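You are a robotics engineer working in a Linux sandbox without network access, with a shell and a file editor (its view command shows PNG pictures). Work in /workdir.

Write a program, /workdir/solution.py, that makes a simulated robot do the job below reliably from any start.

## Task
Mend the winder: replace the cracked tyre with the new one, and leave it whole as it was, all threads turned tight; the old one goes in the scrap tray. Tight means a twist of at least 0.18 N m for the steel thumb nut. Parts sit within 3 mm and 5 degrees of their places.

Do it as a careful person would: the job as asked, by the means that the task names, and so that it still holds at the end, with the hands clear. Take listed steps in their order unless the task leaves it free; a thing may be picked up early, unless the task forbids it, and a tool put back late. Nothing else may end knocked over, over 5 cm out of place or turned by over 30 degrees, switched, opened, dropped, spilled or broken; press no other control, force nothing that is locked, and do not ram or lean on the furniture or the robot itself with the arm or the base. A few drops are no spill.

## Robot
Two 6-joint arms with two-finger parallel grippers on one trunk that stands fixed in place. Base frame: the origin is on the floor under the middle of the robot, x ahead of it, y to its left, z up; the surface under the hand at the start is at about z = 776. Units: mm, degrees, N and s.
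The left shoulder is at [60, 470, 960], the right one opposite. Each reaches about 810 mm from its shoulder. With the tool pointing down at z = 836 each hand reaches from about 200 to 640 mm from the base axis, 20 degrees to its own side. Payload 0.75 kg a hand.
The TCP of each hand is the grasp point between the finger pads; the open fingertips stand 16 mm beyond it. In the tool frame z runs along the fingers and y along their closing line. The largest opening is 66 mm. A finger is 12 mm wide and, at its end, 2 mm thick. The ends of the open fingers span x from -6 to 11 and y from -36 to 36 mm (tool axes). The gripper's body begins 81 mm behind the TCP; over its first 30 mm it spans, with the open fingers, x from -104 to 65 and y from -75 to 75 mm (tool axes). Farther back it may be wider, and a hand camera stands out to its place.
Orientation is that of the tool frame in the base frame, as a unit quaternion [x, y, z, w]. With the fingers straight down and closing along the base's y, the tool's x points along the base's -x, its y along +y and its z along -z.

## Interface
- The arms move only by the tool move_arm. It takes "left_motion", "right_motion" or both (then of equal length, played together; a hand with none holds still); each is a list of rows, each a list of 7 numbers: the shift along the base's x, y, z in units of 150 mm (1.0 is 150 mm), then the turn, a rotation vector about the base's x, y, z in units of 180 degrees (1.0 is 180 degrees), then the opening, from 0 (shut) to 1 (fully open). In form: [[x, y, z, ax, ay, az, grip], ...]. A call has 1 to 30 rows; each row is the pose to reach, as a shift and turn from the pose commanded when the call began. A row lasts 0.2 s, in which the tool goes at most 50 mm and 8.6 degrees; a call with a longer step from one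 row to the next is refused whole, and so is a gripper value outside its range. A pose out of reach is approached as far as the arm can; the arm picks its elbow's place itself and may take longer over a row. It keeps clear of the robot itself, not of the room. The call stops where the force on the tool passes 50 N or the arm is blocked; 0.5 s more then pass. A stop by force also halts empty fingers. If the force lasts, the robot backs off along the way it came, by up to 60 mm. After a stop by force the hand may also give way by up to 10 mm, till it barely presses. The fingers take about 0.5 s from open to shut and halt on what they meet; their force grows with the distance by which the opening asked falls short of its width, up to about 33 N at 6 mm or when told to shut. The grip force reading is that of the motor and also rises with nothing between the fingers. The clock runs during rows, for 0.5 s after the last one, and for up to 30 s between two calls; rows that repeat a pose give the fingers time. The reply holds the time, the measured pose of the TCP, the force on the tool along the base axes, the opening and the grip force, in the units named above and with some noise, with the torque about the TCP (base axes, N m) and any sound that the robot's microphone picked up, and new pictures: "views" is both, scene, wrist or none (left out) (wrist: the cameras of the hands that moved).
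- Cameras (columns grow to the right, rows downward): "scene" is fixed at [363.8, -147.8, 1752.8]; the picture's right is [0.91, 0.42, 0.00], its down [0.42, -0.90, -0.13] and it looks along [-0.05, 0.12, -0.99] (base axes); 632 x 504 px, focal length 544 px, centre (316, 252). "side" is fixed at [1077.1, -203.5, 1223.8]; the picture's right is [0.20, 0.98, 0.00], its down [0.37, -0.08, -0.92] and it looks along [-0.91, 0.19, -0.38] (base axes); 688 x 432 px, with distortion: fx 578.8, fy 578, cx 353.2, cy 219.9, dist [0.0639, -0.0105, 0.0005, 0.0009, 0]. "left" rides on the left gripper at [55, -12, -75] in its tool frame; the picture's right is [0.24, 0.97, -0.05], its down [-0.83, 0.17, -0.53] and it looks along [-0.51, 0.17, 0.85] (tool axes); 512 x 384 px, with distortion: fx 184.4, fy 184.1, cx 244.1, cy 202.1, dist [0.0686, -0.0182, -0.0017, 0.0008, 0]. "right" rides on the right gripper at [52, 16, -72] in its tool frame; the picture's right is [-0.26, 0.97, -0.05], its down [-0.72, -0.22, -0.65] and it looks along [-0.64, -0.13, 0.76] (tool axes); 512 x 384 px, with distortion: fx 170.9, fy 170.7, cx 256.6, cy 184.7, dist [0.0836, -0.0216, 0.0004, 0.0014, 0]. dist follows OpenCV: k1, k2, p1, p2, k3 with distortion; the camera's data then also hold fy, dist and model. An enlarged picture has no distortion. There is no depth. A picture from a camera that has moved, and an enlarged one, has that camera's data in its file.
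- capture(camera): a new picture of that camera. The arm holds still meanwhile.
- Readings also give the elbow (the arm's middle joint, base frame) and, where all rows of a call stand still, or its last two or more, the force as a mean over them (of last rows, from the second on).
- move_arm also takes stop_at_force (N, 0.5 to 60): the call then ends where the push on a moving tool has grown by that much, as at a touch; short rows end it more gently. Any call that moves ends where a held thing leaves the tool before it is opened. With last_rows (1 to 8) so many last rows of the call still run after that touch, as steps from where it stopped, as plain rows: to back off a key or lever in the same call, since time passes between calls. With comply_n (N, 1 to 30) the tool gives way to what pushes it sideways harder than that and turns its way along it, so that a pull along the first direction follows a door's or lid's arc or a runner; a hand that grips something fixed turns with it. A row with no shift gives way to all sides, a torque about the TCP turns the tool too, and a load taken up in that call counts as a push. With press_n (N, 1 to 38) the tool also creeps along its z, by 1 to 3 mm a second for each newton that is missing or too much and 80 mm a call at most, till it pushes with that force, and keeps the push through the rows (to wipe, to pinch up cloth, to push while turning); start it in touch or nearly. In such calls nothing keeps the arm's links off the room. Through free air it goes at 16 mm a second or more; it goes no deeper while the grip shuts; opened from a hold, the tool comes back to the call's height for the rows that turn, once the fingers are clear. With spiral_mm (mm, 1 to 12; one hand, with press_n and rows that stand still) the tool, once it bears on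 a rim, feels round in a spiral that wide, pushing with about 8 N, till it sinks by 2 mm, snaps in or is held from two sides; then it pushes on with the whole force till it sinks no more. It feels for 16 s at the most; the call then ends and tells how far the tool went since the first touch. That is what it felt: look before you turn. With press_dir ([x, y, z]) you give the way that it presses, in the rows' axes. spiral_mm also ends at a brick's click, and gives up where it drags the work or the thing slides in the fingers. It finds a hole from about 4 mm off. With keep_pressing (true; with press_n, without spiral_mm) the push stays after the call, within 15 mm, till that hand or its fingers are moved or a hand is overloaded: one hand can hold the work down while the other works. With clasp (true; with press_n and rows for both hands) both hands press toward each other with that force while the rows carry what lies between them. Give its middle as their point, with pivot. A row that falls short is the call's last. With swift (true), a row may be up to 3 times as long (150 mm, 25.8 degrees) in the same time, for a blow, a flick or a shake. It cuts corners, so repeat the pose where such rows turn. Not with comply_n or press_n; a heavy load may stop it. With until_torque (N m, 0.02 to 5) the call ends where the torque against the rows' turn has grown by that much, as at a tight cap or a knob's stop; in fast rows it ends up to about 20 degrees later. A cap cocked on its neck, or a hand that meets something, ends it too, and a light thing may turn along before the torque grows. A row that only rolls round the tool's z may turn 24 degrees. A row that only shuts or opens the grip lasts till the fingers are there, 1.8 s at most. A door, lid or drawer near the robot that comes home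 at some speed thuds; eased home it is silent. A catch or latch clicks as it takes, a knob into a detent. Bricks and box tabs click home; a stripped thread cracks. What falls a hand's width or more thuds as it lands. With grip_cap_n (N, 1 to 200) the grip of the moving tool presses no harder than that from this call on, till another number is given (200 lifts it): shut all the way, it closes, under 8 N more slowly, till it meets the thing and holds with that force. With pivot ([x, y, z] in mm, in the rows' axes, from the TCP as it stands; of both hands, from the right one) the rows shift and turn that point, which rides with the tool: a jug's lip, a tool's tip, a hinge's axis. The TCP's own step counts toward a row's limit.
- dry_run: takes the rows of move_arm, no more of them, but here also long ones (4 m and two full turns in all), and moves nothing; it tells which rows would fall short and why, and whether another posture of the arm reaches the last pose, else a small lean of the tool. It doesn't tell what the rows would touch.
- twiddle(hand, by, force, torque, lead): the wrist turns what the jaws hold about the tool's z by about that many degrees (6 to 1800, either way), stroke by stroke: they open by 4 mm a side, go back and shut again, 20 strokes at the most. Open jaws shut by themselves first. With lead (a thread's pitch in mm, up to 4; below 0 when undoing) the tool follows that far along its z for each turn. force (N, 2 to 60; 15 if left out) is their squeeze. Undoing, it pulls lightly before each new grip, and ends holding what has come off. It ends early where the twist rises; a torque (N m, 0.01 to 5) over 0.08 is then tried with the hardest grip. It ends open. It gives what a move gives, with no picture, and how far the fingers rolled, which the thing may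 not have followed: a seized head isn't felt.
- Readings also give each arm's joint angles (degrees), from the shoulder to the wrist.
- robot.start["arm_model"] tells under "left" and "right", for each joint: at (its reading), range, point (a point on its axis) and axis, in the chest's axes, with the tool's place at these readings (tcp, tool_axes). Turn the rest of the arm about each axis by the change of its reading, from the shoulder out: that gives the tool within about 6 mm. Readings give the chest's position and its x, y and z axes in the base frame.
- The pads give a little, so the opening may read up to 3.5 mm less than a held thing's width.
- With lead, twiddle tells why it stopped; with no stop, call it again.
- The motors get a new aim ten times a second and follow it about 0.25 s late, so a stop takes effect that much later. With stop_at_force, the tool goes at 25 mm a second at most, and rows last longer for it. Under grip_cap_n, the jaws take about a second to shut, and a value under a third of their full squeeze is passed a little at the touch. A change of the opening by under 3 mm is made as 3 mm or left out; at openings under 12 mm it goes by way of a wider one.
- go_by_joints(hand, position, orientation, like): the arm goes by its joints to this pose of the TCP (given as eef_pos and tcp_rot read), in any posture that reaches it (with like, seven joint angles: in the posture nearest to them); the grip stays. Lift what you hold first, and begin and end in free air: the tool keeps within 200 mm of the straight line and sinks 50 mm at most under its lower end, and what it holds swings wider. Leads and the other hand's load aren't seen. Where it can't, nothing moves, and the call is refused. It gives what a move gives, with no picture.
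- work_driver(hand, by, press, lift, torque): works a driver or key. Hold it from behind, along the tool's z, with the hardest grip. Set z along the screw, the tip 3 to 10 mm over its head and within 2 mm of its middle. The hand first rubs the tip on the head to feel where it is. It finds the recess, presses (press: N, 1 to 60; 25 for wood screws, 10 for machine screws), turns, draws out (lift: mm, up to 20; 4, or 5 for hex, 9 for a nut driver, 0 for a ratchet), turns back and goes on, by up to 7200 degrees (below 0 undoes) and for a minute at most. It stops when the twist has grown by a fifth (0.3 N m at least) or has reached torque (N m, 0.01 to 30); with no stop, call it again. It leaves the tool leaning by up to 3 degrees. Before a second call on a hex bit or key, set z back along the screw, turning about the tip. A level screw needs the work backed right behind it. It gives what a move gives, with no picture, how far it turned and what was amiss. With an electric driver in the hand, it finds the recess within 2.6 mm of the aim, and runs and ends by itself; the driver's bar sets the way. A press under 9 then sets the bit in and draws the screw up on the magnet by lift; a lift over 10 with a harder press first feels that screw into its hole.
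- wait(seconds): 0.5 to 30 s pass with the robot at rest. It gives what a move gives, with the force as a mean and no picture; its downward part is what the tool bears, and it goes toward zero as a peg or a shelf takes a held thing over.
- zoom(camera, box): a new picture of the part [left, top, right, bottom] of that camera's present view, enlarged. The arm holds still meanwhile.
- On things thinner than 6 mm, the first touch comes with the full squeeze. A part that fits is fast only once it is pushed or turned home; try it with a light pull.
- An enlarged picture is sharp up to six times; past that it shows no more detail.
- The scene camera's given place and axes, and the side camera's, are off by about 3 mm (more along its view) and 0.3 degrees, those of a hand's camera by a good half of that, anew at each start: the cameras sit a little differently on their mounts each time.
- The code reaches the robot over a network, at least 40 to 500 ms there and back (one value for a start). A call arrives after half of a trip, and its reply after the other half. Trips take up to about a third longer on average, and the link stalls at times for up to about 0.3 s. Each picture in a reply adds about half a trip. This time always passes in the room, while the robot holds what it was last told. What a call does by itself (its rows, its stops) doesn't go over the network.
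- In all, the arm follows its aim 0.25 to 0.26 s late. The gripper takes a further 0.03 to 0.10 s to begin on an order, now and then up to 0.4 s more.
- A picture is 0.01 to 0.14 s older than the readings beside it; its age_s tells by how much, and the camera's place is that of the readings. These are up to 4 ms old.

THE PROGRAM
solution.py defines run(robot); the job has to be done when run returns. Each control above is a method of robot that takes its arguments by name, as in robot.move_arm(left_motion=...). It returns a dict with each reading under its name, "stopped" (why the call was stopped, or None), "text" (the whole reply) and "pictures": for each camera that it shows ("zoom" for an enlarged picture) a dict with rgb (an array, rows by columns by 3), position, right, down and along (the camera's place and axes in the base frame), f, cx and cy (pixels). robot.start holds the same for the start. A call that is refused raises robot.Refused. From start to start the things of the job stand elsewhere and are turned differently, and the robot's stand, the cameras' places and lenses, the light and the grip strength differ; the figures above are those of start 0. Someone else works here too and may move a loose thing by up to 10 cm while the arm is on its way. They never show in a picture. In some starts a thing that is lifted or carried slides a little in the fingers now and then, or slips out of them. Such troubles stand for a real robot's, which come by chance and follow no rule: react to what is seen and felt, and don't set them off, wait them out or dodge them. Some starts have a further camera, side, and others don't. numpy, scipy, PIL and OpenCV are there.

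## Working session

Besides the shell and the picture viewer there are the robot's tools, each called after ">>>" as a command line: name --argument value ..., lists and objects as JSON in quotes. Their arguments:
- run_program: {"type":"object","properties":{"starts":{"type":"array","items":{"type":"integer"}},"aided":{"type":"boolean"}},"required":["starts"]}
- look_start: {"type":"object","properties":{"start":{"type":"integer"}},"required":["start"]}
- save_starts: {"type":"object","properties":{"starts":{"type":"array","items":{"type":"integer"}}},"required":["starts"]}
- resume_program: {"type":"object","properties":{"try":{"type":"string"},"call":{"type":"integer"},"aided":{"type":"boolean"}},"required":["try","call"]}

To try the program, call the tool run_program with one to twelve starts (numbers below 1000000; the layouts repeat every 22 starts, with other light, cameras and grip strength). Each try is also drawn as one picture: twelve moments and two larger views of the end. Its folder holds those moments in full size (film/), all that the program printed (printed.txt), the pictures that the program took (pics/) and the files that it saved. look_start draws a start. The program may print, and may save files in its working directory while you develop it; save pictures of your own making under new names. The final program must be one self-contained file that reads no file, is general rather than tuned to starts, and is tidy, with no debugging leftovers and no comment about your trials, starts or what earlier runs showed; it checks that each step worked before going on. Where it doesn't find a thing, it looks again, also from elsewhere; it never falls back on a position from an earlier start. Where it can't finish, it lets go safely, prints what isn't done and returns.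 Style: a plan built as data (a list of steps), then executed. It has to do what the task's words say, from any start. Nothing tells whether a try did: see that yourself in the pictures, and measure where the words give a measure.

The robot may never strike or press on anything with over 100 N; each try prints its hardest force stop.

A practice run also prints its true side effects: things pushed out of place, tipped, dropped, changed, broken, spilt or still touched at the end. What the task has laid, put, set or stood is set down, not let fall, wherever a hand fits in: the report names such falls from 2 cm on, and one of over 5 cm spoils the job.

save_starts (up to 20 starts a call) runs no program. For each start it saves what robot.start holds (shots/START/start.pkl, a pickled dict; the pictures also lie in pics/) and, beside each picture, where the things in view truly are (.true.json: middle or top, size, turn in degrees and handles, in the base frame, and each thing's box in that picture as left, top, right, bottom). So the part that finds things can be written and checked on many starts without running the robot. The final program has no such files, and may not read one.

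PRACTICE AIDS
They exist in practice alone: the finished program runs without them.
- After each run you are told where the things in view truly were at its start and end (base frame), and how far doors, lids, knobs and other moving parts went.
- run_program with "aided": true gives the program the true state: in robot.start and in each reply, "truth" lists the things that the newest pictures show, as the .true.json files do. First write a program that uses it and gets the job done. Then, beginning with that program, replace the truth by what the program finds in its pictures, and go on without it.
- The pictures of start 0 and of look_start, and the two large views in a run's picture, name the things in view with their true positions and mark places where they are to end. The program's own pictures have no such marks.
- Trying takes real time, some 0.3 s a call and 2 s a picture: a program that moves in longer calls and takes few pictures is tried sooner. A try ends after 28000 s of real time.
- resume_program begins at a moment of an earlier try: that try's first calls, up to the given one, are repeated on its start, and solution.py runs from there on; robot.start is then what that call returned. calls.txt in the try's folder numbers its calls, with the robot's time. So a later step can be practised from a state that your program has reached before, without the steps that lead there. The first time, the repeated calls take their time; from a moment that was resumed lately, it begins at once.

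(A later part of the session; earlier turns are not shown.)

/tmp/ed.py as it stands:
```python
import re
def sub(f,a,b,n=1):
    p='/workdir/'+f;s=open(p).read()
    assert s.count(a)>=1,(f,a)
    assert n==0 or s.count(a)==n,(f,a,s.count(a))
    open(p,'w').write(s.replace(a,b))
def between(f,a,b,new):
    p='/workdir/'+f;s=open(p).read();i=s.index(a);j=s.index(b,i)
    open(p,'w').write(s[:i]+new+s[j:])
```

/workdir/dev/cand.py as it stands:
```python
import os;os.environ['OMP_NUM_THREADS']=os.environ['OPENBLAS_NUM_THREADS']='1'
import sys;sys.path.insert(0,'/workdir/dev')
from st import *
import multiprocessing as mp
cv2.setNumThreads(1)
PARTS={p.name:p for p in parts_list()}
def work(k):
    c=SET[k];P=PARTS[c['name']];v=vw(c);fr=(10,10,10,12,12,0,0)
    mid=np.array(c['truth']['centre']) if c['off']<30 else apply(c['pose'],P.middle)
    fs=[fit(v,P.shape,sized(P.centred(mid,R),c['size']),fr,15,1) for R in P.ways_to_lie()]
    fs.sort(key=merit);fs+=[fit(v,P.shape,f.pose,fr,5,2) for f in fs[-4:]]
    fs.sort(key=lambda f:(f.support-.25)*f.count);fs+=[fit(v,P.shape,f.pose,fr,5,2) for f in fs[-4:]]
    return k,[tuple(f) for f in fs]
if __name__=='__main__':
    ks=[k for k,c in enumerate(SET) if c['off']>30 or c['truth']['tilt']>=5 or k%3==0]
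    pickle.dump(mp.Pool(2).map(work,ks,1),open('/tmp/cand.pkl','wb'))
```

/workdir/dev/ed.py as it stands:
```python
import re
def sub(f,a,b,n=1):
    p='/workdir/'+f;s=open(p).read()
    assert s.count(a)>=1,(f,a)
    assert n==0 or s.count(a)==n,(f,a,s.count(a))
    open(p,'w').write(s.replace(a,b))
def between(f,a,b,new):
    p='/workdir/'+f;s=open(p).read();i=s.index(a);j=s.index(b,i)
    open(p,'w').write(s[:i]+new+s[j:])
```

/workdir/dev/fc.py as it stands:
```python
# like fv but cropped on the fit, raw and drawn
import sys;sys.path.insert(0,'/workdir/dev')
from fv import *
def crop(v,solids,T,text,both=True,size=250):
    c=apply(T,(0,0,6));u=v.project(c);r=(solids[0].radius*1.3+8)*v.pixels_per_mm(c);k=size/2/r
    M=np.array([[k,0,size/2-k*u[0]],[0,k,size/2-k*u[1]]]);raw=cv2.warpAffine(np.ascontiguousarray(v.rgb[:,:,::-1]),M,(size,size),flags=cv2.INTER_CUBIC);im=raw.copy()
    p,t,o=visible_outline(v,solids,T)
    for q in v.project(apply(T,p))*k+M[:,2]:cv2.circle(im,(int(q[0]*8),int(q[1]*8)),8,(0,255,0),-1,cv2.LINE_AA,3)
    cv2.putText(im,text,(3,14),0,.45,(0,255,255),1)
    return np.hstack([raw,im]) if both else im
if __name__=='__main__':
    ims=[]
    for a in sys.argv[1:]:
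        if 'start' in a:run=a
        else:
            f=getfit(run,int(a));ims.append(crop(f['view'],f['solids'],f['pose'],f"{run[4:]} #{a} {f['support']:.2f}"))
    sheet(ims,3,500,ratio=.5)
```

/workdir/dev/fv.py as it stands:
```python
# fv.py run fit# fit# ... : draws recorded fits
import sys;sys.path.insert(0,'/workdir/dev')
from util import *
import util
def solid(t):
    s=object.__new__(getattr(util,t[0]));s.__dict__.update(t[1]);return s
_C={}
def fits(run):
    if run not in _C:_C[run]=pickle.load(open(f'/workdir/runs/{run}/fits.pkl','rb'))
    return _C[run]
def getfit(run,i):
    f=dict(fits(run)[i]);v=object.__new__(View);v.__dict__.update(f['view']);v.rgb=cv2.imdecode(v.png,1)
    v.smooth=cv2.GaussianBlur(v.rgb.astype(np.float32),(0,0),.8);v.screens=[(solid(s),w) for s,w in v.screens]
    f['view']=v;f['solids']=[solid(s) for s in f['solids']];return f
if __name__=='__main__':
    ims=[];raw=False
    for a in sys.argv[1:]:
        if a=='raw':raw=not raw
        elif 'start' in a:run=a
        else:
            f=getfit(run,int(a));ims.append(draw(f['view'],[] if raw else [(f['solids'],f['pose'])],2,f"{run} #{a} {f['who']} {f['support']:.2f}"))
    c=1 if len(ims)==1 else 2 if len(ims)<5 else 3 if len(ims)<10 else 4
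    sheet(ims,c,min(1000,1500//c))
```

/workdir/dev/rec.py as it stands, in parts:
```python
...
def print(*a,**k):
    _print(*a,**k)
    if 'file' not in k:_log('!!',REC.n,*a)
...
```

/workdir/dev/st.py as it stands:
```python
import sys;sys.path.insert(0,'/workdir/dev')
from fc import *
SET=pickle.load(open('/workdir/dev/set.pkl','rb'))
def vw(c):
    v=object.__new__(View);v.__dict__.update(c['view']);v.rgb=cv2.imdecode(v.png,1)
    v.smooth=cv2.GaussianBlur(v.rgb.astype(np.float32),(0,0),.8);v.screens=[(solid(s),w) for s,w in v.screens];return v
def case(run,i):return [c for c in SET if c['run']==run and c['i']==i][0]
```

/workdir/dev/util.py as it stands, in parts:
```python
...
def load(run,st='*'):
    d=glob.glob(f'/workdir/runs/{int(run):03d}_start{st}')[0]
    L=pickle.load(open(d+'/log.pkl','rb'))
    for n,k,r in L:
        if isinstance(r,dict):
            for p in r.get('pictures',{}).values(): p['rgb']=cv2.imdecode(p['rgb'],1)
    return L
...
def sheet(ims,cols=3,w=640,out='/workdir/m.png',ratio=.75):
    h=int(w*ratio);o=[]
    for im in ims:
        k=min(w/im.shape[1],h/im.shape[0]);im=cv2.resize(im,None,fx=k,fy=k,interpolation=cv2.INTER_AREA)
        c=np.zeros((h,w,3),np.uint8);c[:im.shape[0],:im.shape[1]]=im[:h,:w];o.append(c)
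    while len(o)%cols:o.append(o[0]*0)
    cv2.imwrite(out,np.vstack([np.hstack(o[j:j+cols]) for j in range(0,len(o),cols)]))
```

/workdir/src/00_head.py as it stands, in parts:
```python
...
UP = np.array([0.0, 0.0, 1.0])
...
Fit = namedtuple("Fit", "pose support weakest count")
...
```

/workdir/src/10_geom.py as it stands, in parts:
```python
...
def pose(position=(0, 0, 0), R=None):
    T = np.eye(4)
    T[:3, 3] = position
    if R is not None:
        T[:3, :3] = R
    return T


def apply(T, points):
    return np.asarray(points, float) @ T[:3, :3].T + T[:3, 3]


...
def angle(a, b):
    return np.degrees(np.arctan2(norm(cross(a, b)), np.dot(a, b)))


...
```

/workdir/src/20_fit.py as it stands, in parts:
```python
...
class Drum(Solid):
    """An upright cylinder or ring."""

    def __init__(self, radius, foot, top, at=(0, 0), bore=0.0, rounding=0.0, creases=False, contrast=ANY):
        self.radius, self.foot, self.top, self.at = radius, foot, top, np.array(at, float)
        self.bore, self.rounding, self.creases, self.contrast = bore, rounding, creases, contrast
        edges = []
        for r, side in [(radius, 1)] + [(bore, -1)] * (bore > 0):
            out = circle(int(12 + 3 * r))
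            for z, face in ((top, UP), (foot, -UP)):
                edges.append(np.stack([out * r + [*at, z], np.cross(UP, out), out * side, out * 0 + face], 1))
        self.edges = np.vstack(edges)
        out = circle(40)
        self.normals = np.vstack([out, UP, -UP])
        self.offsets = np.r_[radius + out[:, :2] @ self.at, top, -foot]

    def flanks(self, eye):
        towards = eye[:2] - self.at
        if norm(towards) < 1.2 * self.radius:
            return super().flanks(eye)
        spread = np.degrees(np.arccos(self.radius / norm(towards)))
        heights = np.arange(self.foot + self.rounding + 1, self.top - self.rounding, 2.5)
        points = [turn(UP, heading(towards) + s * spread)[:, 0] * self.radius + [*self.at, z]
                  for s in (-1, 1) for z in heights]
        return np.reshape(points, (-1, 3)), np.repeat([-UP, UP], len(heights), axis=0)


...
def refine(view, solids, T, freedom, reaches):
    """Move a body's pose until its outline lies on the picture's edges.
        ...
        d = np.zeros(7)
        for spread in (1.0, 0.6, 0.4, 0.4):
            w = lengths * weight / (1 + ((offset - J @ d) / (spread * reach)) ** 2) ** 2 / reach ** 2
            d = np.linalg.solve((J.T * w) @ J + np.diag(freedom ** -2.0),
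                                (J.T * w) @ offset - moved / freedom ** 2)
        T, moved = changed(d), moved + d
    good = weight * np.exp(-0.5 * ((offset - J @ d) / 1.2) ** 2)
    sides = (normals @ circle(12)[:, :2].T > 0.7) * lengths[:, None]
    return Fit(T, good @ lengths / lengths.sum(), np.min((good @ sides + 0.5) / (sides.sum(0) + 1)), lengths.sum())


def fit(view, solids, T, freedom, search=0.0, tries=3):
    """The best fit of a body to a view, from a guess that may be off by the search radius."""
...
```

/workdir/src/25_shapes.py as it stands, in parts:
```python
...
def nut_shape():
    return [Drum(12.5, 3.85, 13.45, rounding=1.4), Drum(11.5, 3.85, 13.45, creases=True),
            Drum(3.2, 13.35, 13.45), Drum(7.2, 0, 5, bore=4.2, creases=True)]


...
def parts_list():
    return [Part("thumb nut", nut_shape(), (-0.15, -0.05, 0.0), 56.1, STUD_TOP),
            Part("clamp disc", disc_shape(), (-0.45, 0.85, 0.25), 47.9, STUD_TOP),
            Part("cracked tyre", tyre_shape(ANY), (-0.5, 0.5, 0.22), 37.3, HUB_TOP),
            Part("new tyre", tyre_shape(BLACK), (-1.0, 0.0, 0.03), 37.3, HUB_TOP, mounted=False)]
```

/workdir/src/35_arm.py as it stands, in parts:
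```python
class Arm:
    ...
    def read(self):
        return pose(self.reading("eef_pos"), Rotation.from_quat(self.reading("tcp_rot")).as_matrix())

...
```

```bash
cd /workdir && cat > /tmp/ev1.py <<'E'
import sys;sys.path.insert(0,'/workdir/dev')
from st import *
PARTS={p.name:p for p in parts_list()}
C=[(SET[k],[Fit(*f) for f in fs]) for k,fs in pickle.load(open('/tmp/cand.pkl','rb'))]
def tilt(f,P):
    a=angle(f.pose[:3,2],UP);return min(a,180-a) if P.reversible else a
def ok(c,f):
    P=PARTS[c['name']];t=c['truth']['tilt'];t=min(t,180-t) if P.reversible else t
    return abs(tilt(f,P)-t)<12
scores={'merit':merit,'ev.25':lambda f:(f.support-.25)*f.count,'ev.15':lambda f:(f.support-.15)*f.count,'ev.25w':lambda f:(f.support+f.weakest/2-.35)*f.count,'sq':lambda f:(f.support+f.weakest/2-.2)*f.count**.5}
if __name__=='__main__':
  for n,s in scores.items():
    print('=====',n)
    for name in PARTS:
        pos=[(c,max(fs,key=s)) for c,fs in C if c['name']==name and c['off']<30];neg=[max(fs,key=s) for c,fs in C if c['name']==name and c['off']>30]
        print(name,'wrong',[(c['run'][4:],c['i']) for c,f in pos if not ok(c,f)],'of',len(pos))
        if name in('thumb nut','clamp disc'):
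          print('   pos',np.sort([s(f) for c,f in pos if ok(c,f)])[:8],'neg',np.sort([s(f) for f in neg])[::-1][:8])
          print('   sup',np.sort([f.support for c,f in pos if ok(c,f)])[:8],'neg',np.sort([f.support for f in neg])[::-1][:8])
E
python3 /tmp/ev1.py
```

```text
===== merit
thumb nut wrong [('start16', 46), ('start3', 43)] of 51
   pos [0.55 0.62 0.65 0.68 0.68 0.68 0.69 0.69] neg [1.22 1.17 1.14 1.13 1.12 1.12 1.11 0.98]
   sup [0.41 0.44 0.48 0.48 0.48 0.49 0.49 0.5 ] neg [0.97 0.96 0.96 0.95 0.95 0.93 0.93 0.9 ]
clamp disc wrong [('start21', 137), ('start4', 79), ('start4', 85), ('start7', 66), ('start7', 67), ('start7', 68)] of 31
   pos [0.89 0.93 0.93 0.93 1.01 1.01 1.07 1.08] neg [1.14 1.12 1.11 0.76 0.71 0.7  0.7  0.69]
   sup [0.63 0.65 0.65 0.68 0.71 0.72 0.73 0.78] neg [0.78 0.78 0.76 0.71 0.66 0.66 0.65 0.65]
cracked tyre wrong [('start14', 148)] of 21
new tyre wrong [] of 28
===== ev.25
thumb nut wrong [('start16', 46)] of 51
   pos [17.32 17.75 20.3  27.78 28.77 29.19 31.35 32.17] neg [55.94 55.25 54.94 54.26 51.98 51.55 51.25 49.23]
   sup [0.43 0.43 0.46 0.46 0.48 0.48 0.49 0.49] neg [0.97 0.96 0.96 0.96 0.95 0.93 0.9  0.76]
clamp disc wrong [('start4', 85), ('start7', 66), ('start7', 67), ('start7', 68)] of 31
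   pos [45.43 47.84 47.85 47.98 51.88 53.26 54.04 58.81] neg [65.34 63.61 62.72 33.49 33.35 33.32 32.27 31.85]
   sup [0.63 0.65 0.65 0.68 0.71 0.72 0.73 0.77] neg [0.78 0.78 0.76 0.71 0.66 0.66 0.65 0.65]
cracked tyre wrong [('start14', 148)] of 21
new tyre wrong [('start21', 117)] of 28
===== ev.15
thumb nut wrong [('start16', 46)] of 51
   pos [27.13 27.9  30.   39.34 40.73 40.84 42.86 43.22] neg [66.88 66.14 65.93 65.14 62.96 62.46 62.43 60.06]
   sup [0.43 0.43 0.46 0.46 0.48 0.48 0.49 0.49] neg [0.97 0.96 0.96 0.96 0.95 0.93 0.9  0.76]
clamp disc wrong [('start4', 85), ('start7', 66), ('start7', 67), ('start7', 68)] of 31
   pos [57.49 59.05 59.9  59.97 63.19 64.5  65.34 69.1 ] neg [77.66 75.54 74.99 41.42 41.41 40.75 40.37 39.89]
   sup [0.63 0.65 0.65 0.68 0.71 0.72 0.73 0.77] neg [0.78 0.78 0.76 0.71 0.66 0.66 0.65 0.65]
cracked tyre wrong [('start14', 148)] of 21
new tyre wrong [('start21', 117)] of 28
===== ev.25w
thumb nut wrong [('start16', 46)] of 51
   pos [18.17 18.37 22.39 38.67 39.32 40.77 41.05 43.95] neg [53.48 51.88 51.51 49.78 49.36 49.05 48.93 47.54]
   sup [0.41 0.43 0.46 0.48 0.48 0.49 0.49 0.49] neg [0.97 0.96 0.96 0.95 0.93 0.93 0.9  0.76]
clamp disc wrong [('start4', 85), ('start7', 66), ('start7', 67), ('start7', 68)] of 31
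   pos [64.03 65.1  69.5  70.28 73.88 74.76 81.19 86.22] neg [97.03 92.93 91.88 29.57 29.18 28.63 28.05 27.12]
   sup [0.63 0.65 0.65 0.68 0.71 0.72 0.73 0.77] neg [0.78 0.78 0.76 0.71 0.66 0.66 0.65 0.65]
cracked tyre wrong [('start14', 148)] of 21
new tyre wrong [] of 28
===== sq
thumb nut wrong [('start16', 46)] of 51
   pos [3.34 3.34 3.84 5.21 5.27 5.38 5.4  5.41] neg [7.53 7.41 7.27 7.17 7.16 6.69 6.67 6.53]
   sup [0.41 0.43 0.46 0.48 0.48 0.49 0.49 0.49] neg [0.97 0.96 0.96 0.95 0.95 0.93 0.93 0.9 ]
clamp disc wrong [('start4', 85), ('start7', 66), ('start7', 67), ('start7', 68)] of 31
   pos [7.57 7.65 7.99 8.05 8.56 8.62 9.23 9.76] neg [10.41 10.05 10.05  4.75  4.59  4.53  4.47  4.38]
   sup [0.63 0.65 0.65 0.68 0.71 0.72 0.73 0.77] neg [0.78 0.78 0.76 0.71 0.66 0.66 0.65 0.65]
cracked tyre wrong [('start14', 148)] of 21
new tyre wrong [] of 28
```

```bash
cd /workdir && cat > /tmp/ev2.py <<'E'
import sys;sys.path.insert(0,'/tmp')
from ev1 import *
s=scores['ev.25w'];B=[(c,max(fs,key=s)) for c,fs in C]
neg=sorted([x for x in B if x[0]['off']>30],key=lambda x:-s(x[1])/PARTS[x[0]['name']].radius)[:18]
pos=[x for x in B if x[0]['off']<30 and not ok(*x)]+sorted([x for x in B if x[0]['off']<30],key=lambda x:s(x[1]))[:6]
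sheet([crop(vw(c),PARTS[c['name']].shape,f.pose,f"{c['run'][9:]} {c['i']} {f.support:.2f} {f.weakest:.2f} n{f.count:.0f} t{c['truth']['tilt']}",False) for c,f in neg+pos],6,250,ratio=1)
E
python3 /tmp/ev2.py
```

```text
(no output)
```

View /workdir/m.png

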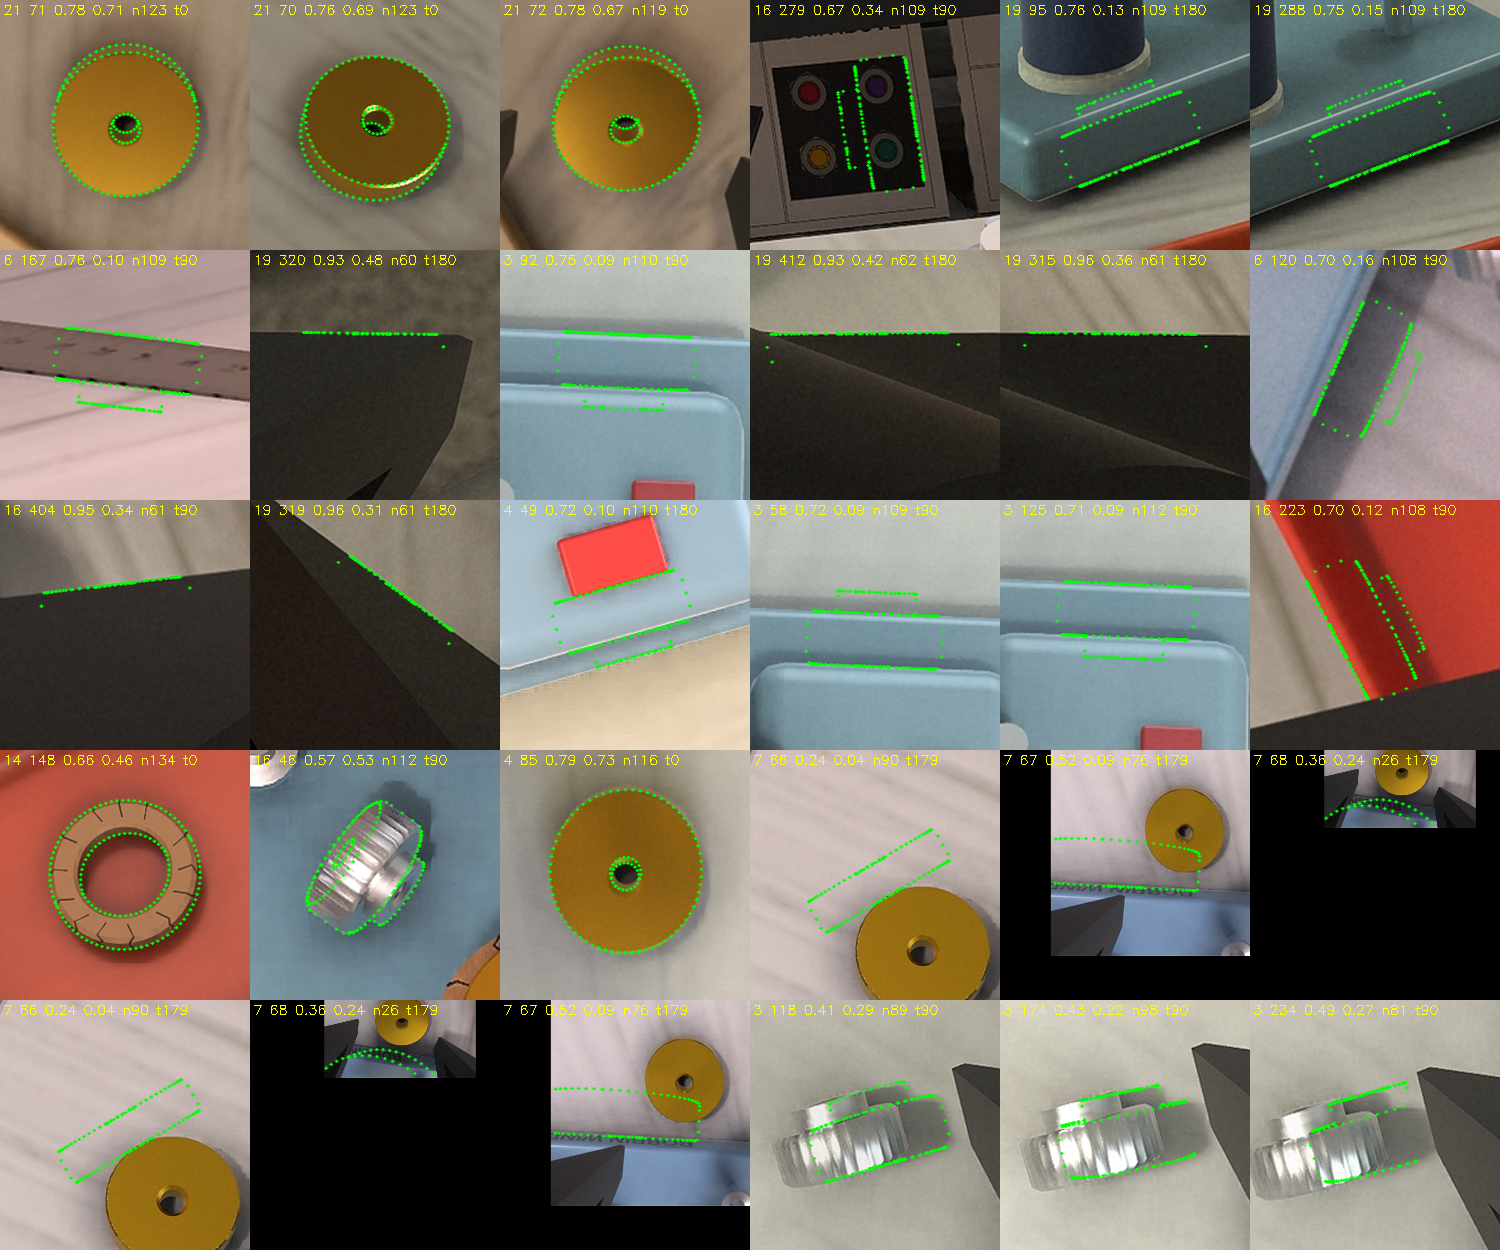

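```bash
cd /workdir && cat > /tmp/big.py <<'E'
import sys;sys.path.insert(0,'/workdir/dev')
from st import *
ims=[]
cs=[c for c in SET if c['name']=='clamp disc' and c['support']>.75 and c['view']['eye'][2]<900]
a=[c for c in cs if c['truth']['tilt']>170][:4]+[c for c in cs if c['run'][:3]=='021'][::5][:4]
cs=[c for c in SET if c['name']=='new tyre' and c['support']>.75 and c['view']['eye'][2]<900]
a+=([c for c in cs if c['truth']['tilt']>170][:2]+cs[::9])[:4]
for c in a:
    P=[p for p in parts_list() if p.name==c['name']][0]
    im=np.ascontiguousarray(crop(vw(c),P.shape,c['pose'],'',size=375)[:,:375]);cv2.putText(im,f"{c['run']} {c['i']} t{c['truth']['tilt']}",(3,14),0,.5,(0,255,255));ims.append(im)
sheet(ims,4,375,ratio=1)
E
python3 /tmp/big.py; grep -h -o '"name": "new tyre"[^}]*' shots/*/pics/000_scene.true.json | grep -o '"tilt": [0-9]*' | sort | uniq -c; python3 - <<'E'
import json,glob,collections
print(collections.Counter(t['tilt'] for f in glob.glob('/workdir/shots/*/pics/000_scene.true.json') for t in (lambda d:d if isinstance(d,list) else d.get('things'))(json.load(open(f))) if t['name']=='new tyre'))
E
```

```text
     38 "tilt": 0
      2 "tilt": 14
Counter({0: 38, 14: 2})
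```

View /workdir/m.png

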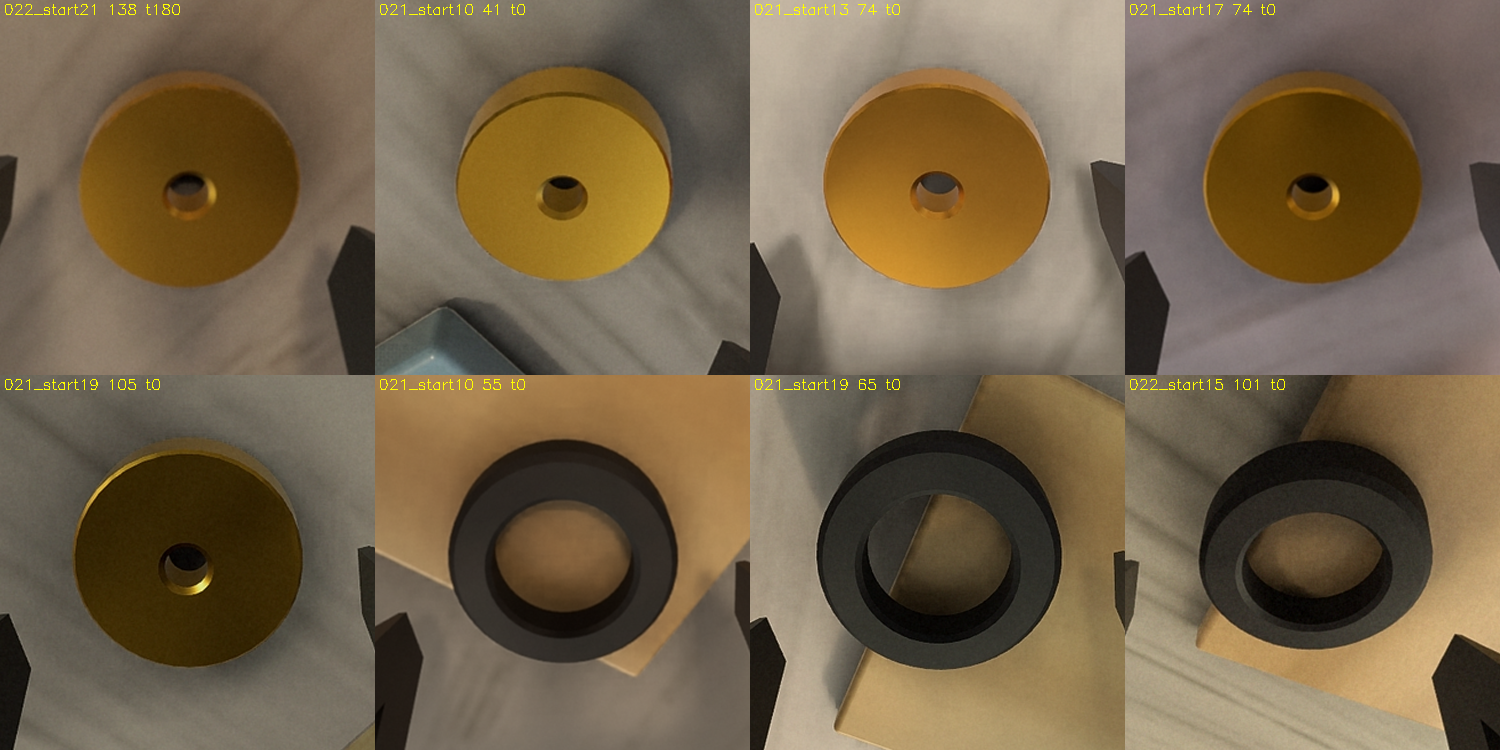

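```bash
cd /workdir && python3 - <<'E'
exec(open('/workdir/dev/ed.py').read())
f='src/20_fit.py'
sub(f,'''    """An upright cylinder or ring."""
''','''    """An upright cylinder or ring."""
    RIDGES = (-1, 1)        # its upright lines, as shares of the half of its side that shows
''')
sub(f,'''                  for s in (-1, 1) for z in heights]
        return np.reshape(points, (-1, 3)), np.repeat([-UP, UP], len(heights), axis=0)
''','''                  for s in self.RIDGES for z in heights]
        return np.reshape(points, (-1, 3)), np.outer(np.repeat(np.sign(self.RIDGES), len(heights)), UP)


class Knurl(Drum):
    RIDGES = np.linspace(-1, 1, 14)
''')
sub('src/25_shapes.py','[Drum(12.5, 3.85','[Knurl(12.5, 3.85')
sub(f,'(good @ sides + 0.5)','(good @ sides + 0.2)')
sub('dev/cand.py',"ks=[k for k,c in enumerate(SET) if c['off']>30 or c['truth']['tilt']>=5 or k%3==0]","ks=[k for k,c in enumerate(SET) if (c['off']>30 or c['truth']['tilt']>=5 or k%3==0) and 'nut' in c['name']]")
sub('dev/cand.py',"fs.sort(key=lambda f:(f.support-.25)*f.count)","fs.sort(key=lambda f:(f.support+f.weakest/2-.35)*f.count)")
E
cp /tmp/cand.pkl /tmp/cand0.pkl; time python3 dev/cand.py; sed -i "s/^scores={/scores={'w':lambda f:(f.support+f.weakest-.4)*f.count,'ww':lambda f:(f.weakest-.1)*f.count,/" /tmp/ev1.py;  python3 /tmp/ev1.py | grep -v "of 0\|\[\] neg \[\]"
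```

```text
===== w
thumb nut wrong [] of 51
   pos [51.44 53.21 53.82 55.26 58.35 59.1  59.55 59.81] neg [60.85 46.64 46.06 44.36 43.31 43.11 41.83 40.23]
   sup [0.44 0.45 0.45 0.46 0.47 0.48 0.48 0.49] neg [0.94 0.92 0.84 0.82 0.81 0.81 0.78 0.68]
===== ww
thumb nut wrong [] of 51
   pos [27.   28.17 29.42 29.51 33.88 34.28 34.33 34.46] neg [25.28 24.38 19.16 17.49 17.03 16.71 16.57 15.15]
   sup [0.43 0.44 0.45 0.45 0.46 0.46 0.47 0.48] neg [0.94 0.87 0.84 0.68 0.54 0.51 0.51 0.5 ]
===== merit
thumb nut wrong [('start3', 43)] of 51
   pos [0.63 0.64 0.64 0.65 0.65 0.65 0.66 0.66] neg [1.09 1.02 0.92 0.89 0.88 0.88 0.84 0.68]
   sup [0.45 0.45 0.46 0.47 0.48 0.48 0.49 0.5 ] neg [0.99 0.92 0.84 0.82 0.81 0.81 0.78 0.6 ]
===== ev.25
thumb nut wrong [] of 51
   pos [25.55 26.98 28.13 30.01 30.69 31.15 31.56 32.38] neg [50.78 49.38 48.95 46.52 44.8  42.95 42.84 42.66]
   sup [0.44 0.45 0.45 0.46 0.47 0.48 0.48 0.49] neg [0.94 0.92 0.89 0.84 0.82 0.81 0.81 0.78]
===== ev.15
thumb nut wrong [] of 51
   pos [37.93 40.35 40.46 41.74 43.06 44.74 45.15 45.58] neg [65.26 63.85 63.6  61.16 59.67 57.38 55.65 55.11]
   sup [0.44 0.45 0.45 0.46 0.47 0.48 0.48 0.49] neg [0.94 0.92 0.84 0.82 0.81 0.81 0.78 0.68]
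===== ev.25w
thumb nut wrong [] of 51
   pos [36.59 36.71 38.86 40.05 41.22 41.24 41.76 41.94] neg [48.21 43.33 42.95 41.98 41.26 41.17 39.2  38.63]
   sup [0.44 0.45 0.45 0.46 0.47 0.48 0.48 0.49] neg [0.94 0.92 0.84 0.82 0.81 0.81 0.78 0.68]
===== sq
thumb nut wrong [] of 51
   pos [4.96 4.97 5.14 5.16 5.2  5.29 5.35 5.41] neg [6.63 6.42 6.11 5.88 5.81 5.81 5.76 5.48]
   sup [0.44 0.45 0.45 0.46 0.47 0.48 0.48 0.49] neg [0.94 0.92 0.89 0.84 0.82 0.81 0.81 0.78]
real	7m50.658s
user	14m41.833s
sys	0m47.109s
```

```bash
cd /workdir && cat > /tmp/ev2.py <<'E'
import sys;sys.path.insert(0,'/tmp')
from ev1 import *
s=scores['w'];B=[(c,max(fs,key=s)) for c,fs in C]
neg=sorted([x for x in B if x[0]['off']>30],key=lambda x:-x[1].weakest)
pos=sorted([x for x in B if x[0]['off']<30],key=lambda x:x[1].weakest)
print('neg',np.array([x[1].weakest for x in neg[:20]]));print('pos',np.array([x[1].weakest for x in pos]))
sheet([crop(vw(c),PARTS[c['name']].shape,f.pose,f"{c['run'][9:]} {c['i']} {f.support:.2f} {f.weakest:.2f} n{f.count:.0f} t{c['truth']['tilt']}",False) for c,f in neg[:6]+pos[:6]+[x for x in pos[6:] if x[0]['truth']['tilt']==90][:12]],6,250,ratio=1)
C=[(SET[k],[Fit(*f) for f in fs]) for k,fs in pickle.load(open('/tmp/cand0.pkl','rb'))]
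for n in list(PARTS)[1:]:
    B=[(c,max(fs,key=s)) for c,fs in C if c['name']==n]
    print(n,'neg',np.sort([f.weakest for c,f in B if c['off']>30])[::-1][:10],'pos',np.sort([f.weakest for c,f in B if c['off']<30])[:12],[(c['run'],c['i']) for c,f in B if c['off']<30 and not ok(c,f)])
E
python3 /tmp/ev2.py
```

```text
neg [0.27 0.27 0.23 0.22 0.21 0.2  0.2  0.2  0.2  0.2  0.19 0.19 0.19 0.18 0.18 0.17 0.17 0.17 0.16 0.16]
pos [0.29 0.29 0.32 0.32 0.33 0.33 0.34 0.34 0.35 0.35 0.36 0.37 0.38 0.39 0.39 0.39 0.39 0.39 0.4  0.4  0.4  0.4  0.41 0.41 0.41 0.41 0.42 0.42 0.42 0.43 0.44 0.44 0.44 0.44 0.44 0.45 0.45 0.45 0.47
 0.48 0.49 0.49 0.49 0.5  0.5  0.5  0.51 0.51 0.51 0.55 0.55]
clamp disc neg [0.71 0.69 0.67 0.15 0.14 0.14 0.13 0.12 0.1  0.1 ] pos [0.04 0.09 0.24 0.49 0.53 0.56 0.57 0.57 0.6  0.63 0.65 0.65] [('022_start4', 85), ('022_start7', 66), ('022_start7', 67), ('022_start7', 68)]
cracked tyre neg [0.11] pos [0.44 0.46 0.49 0.54 0.56 0.57 0.57 0.6  0.62 0.64 0.64 0.7 ] [('021_start14', 148)]
new tyre neg [0.05] pos [0.43 0.53 0.61 0.63 0.7  0.71 0.72 0.72 0.72 0.75 0.77 0.77] []
```

View /workdir/m.png

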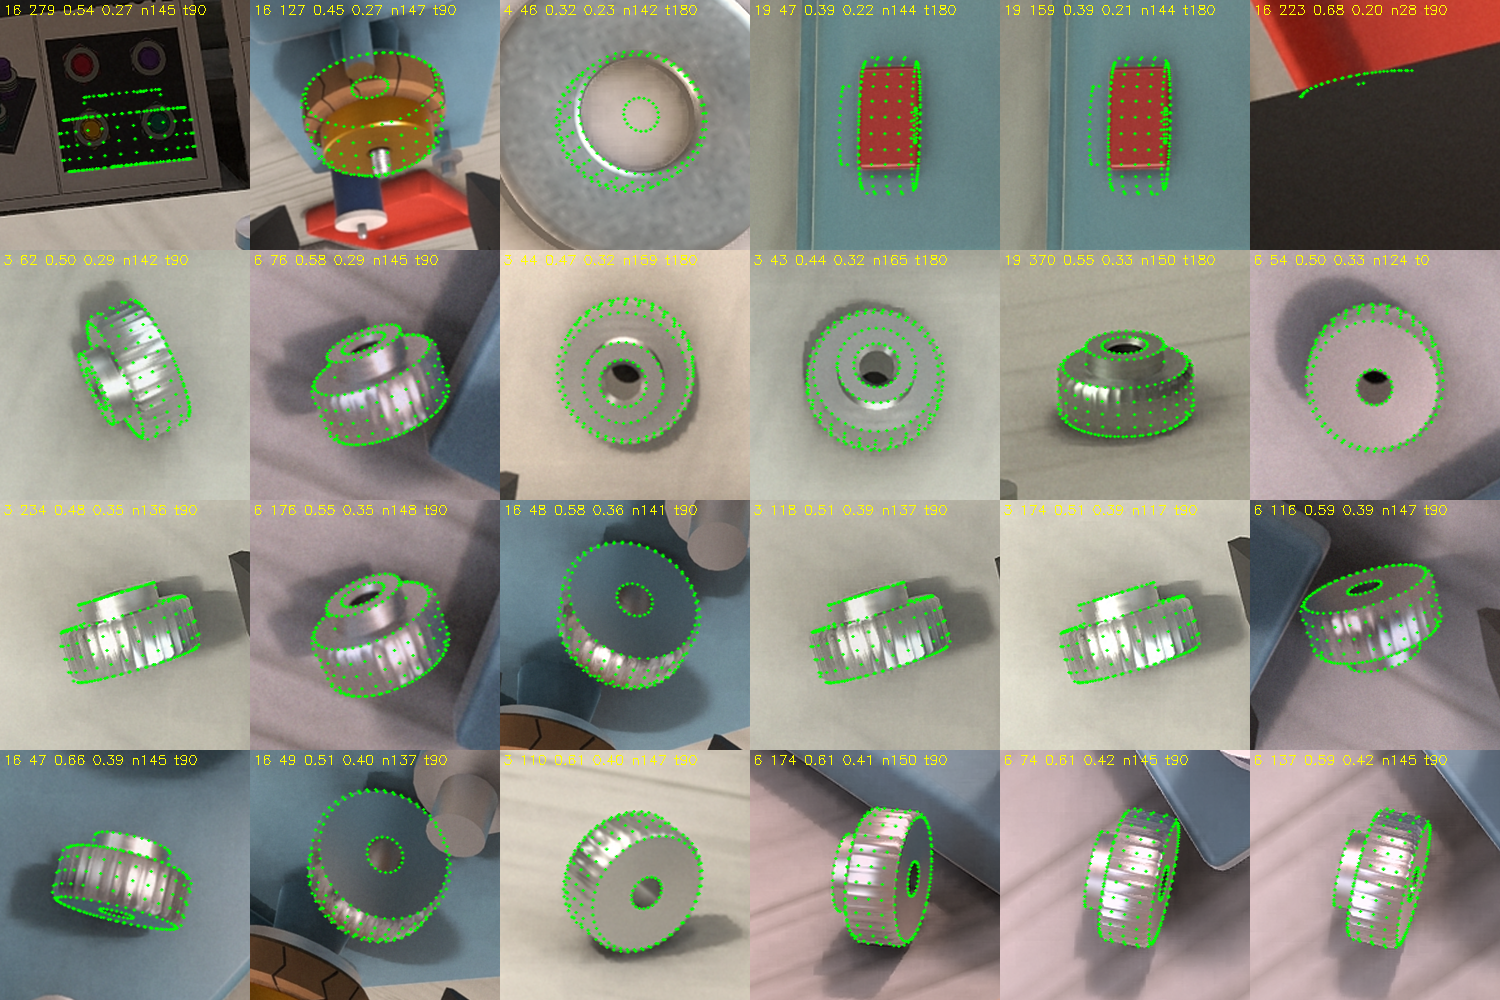

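```bash
cd /workdir && cat > dev/refit.py <<'E'
import os;os.environ['OMP_NUM_THREADS']=os.environ['OPENBLAS_NUM_THREADS']='1'
import sys;sys.path.insert(0,'/workdir/dev')
from fv import *
import multiprocessing as mp,collections,fv
cv2.setNumThreads(1)
def work(run):
    out=[]
    for i,f in enumerate(fits(run)):
        if f['who']=='recognise' or (f['who']=='sight' and i%2):continue
        f=getfit(run,i);S=f['solids'];r=getattr(S[0],'radius',0)
        if r==12.5:S=nut_shape()+[s for s in S if type(s) is Hull]
        g=fit(f['view'],S,f['T'],f['freedom'],*f['a'],**f['k'])
        top=(0,0,8) if r else (0,0,60) if f['who']!='calibrate_camera' else (0,0,0)
        out.append((run,i,f['who'],r,f['support'],g.support,g.weakest,apply(inv(f['pose'])@g.pose,top)-top,angle(f['pose'][:3,2],g.pose[:3,2]),g.pose))
    fv._C.clear();return out
if __name__=='__main__':
    R=sum(mp.Pool(2).map(work,[d.split('/')[-1] for d in glob.glob('/workdir/runs/021_*')],1),[]);pickle.dump(R,open('/tmp/refit.pkl','wb'))
    G=collections.defaultdict(list)
    for r in R:G[r[2:4]].append(r)
    for k,rs in G.items():
        q=lambda j:np.percentile([r[j] for r in rs],(0,3,10,50,90));d=np.array([r[7] for r in rs])
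        print(k,len(rs),'old',q(4),'new',q(5),'weak',q(6));print('      shift med',np.median(d,0),'sd',d.std(0),'max',abs(d).max(0),'ang',q(8))
E
time python3 dev/refit.py
```

```text
('find_winder', 0) 24 old [0.4  0.4  0.41 0.65 0.91] new [0.33 0.33 0.34 0.58 0.82] weak [0.08 0.16 0.2  0.45 0.78]
      shift med [-0.01 -0.   -0.01] sd [0.3  0.17 0.85] max [1.21 0.49 2.07] ang [0.   0.01 0.01 0.03 0.11]
('calibrate_camera', 0) 44 old [0.72 0.75 0.77 0.91 0.98] new [0.65 0.72 0.76 0.88 0.95] weak [0.2 0.2 0.2 0.2 0.2]
      shift med [-0.01 -0.   -0.02] sd [0.16 0.12 0.43] max [1.09 0.78 2.51] ang [0. 0. 0. 0. 0.]
('sight', 0) 232 old [0.54 0.76 0.8  0.85 0.89] new [0.29 0.62 0.68 0.74 0.79] weak [0.06 0.36 0.47 0.59 0.7 ]
      shift med [-0.    0.    0.01] sd [0.88 1.12 0.33] max [12.54 16.86  4.99] ang [0.   0.   0.01 0.03 0.07]
('gauge', 12.5) 254 old [0.69 0.72 0.74 0.79 0.82] new [0.42 0.5  0.53 0.57 0.61] weak [0.37 0.39 0.43 0.48 0.53]
      shift med [ 0.    0.03 -0.06] sd [0.12 0.12 0.2 ] max [0.59 0.55 0.58] ang [0.01 0.04 0.07 0.21 0.41]
('inspect_load', 12.5) 129 old [0.57 0.69 0.76 0.84 0.9 ] new [0.45 0.48 0.51 0.56 0.61] weak [0.2  0.28 0.35 0.41 0.48]
      shift med [-0.45  0.1   0.43] sd [0.22 0.18 0.37] max [2.16 0.44 3.28] ang [0.01 0.12 0.24 0.48 0.96]
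('inspect_load', 18) 80 old [0.67 0.68 0.71 0.75 0.81] new [0.59 0.6  0.64 0.68 0.75] weak [0.29 0.31 0.36 0.5  0.61]
      shift med [-0. -0.  0.] sd [0.11 0.04 0.19] max [0.8  0.29 1.11] ang [0.   0.01 0.01 0.05 0.34]
('inspect_load', 23.05) 84 old [0.6  0.62 0.68 0.89 0.94] new [0.56 0.58 0.61 0.82 0.88] weak [0.27 0.28 0.33 0.67 0.77]
      shift med [-0.  0.  0.] sd [0.03 0.01 0.06] max [0.16 0.07 0.5 ] ang [0.   0.01 0.01 0.03 0.09]
('gauge', 23.05) 12 old [0.69 0.69 0.7  0.72 0.79] new [0.64 0.65 0.66 0.68 0.71] weak [0.42 0.42 0.45 0.55 0.58]
      shift med [ 0.01 -0.    0.01] sd [0.01 0.01 0.01] max [0.02 0.03 0.03] ang [0.   0.   0.01 0.03 0.16]
('gauge', 18) 11 old [0.72 0.73 0.74 0.76 0.79] new [0.67 0.67 0.69 0.72 0.74] weak [0.5  0.5  0.51 0.56 0.61]
      shift med [ 0.   -0.02  0.07] sd [0.03 0.03 0.08] max [0.08 0.08 0.23] ang [0.01 0.01 0.02 0.19 0.32]
real	0m55.535s
user	1m45.420s
sys	0m0.401s
```

```bash
cd /workdir && cat > /tmp/ev3.py <<'E'
import sys;sys.path.insert(0,'/tmp')
from ev1 import *
import util
s=scores['w']
for kap,es in((0,.02),(1,.02),(2,.02),(2,.01),(3,.01),(2,.005)):
    util.KAPPA=kap;util.EDGE_SLOPE=es;B=[]
    for c,fs in C:
        v=vw(c);top=sorted(fs,key=s)[-5:]+sorted(fs,key=lambda f:f.weakest*f.count)[-5:]
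        B.append((c,max((refine(v,nut_shape(),f.pose,(10,10,10,12,12,0,0),(1.5,)) for f in top),key=s)))
    for key in(lambda f:f.weakest*(f.count>90),lambda f:(f.weakest+f.support/2)*(f.count>90)):
      print(kap,es,'neg',np.sort([key(f) for c,f in B if c['off']>30])[::-1][[0,1,2,3,5,10]],'pos',np.sort([key(f) for c,f in B if c['off']<30])[[0,1,2,5,25]],sum(not ok(c,f) for c,f in B if c['off']<30))
E
time python3 /tmp/ev3.py
```

```text
0 0.02 neg [0.41 0.41 0.37 0.36 0.34 0.31] pos [0.39 0.39 0.4  0.42 0.52] 0
0 0.02 neg [0.73 0.66 0.65 0.63 0.59 0.58] pos [0.69 0.69 0.71 0.73 0.87] 0
1 0.02 neg [0.32 0.31 0.28 0.26 0.26 0.24] pos [0.35 0.36 0.37 0.38 0.47] 0
1 0.02 neg [0.62 0.57 0.51 0.49 0.48 0.44] pos [0.63 0.65 0.65 0.67 0.8 ] 0
2 0.02 neg [0.26 0.26 0.24 0.22 0.2  0.18] pos [0.29 0.29 0.31 0.33 0.42] 0
2 0.02 neg [0.53 0.49 0.42 0.4  0.4  0.38] pos [0.54 0.54 0.55 0.58 0.71] 0
2 0.01 neg [0.28 0.28 0.27 0.27 0.25 0.23] pos [0.33 0.35 0.37 0.4  0.46] 0
2 0.01 neg [0.55 0.5  0.48 0.48 0.47 0.44] pos [0.64 0.65 0.65 0.68 0.75] 0
3 0.01 neg [0.25 0.24 0.24 0.23 0.23 0.18] pos [0.27 0.28 0.3  0.33 0.4 ] 0
3 0.01 neg [0.5  0.44 0.44 0.43 0.41 0.38] pos [0.53 0.54 0.55 0.56 0.66] 0
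2 0.005 neg [0.32 0.3  0.3  0.3  0.29 0.26] pos [0.34 0.36 0.4  0.42 0.47] 0
2 0.005 neg [0.56 0.55 0.53 0.52 0.52 0.48] pos [0.66 0.66 0.67 0.71 0.78] 0
real	0m32.431s
user	0m32.388s
sys	0m0.244s
```

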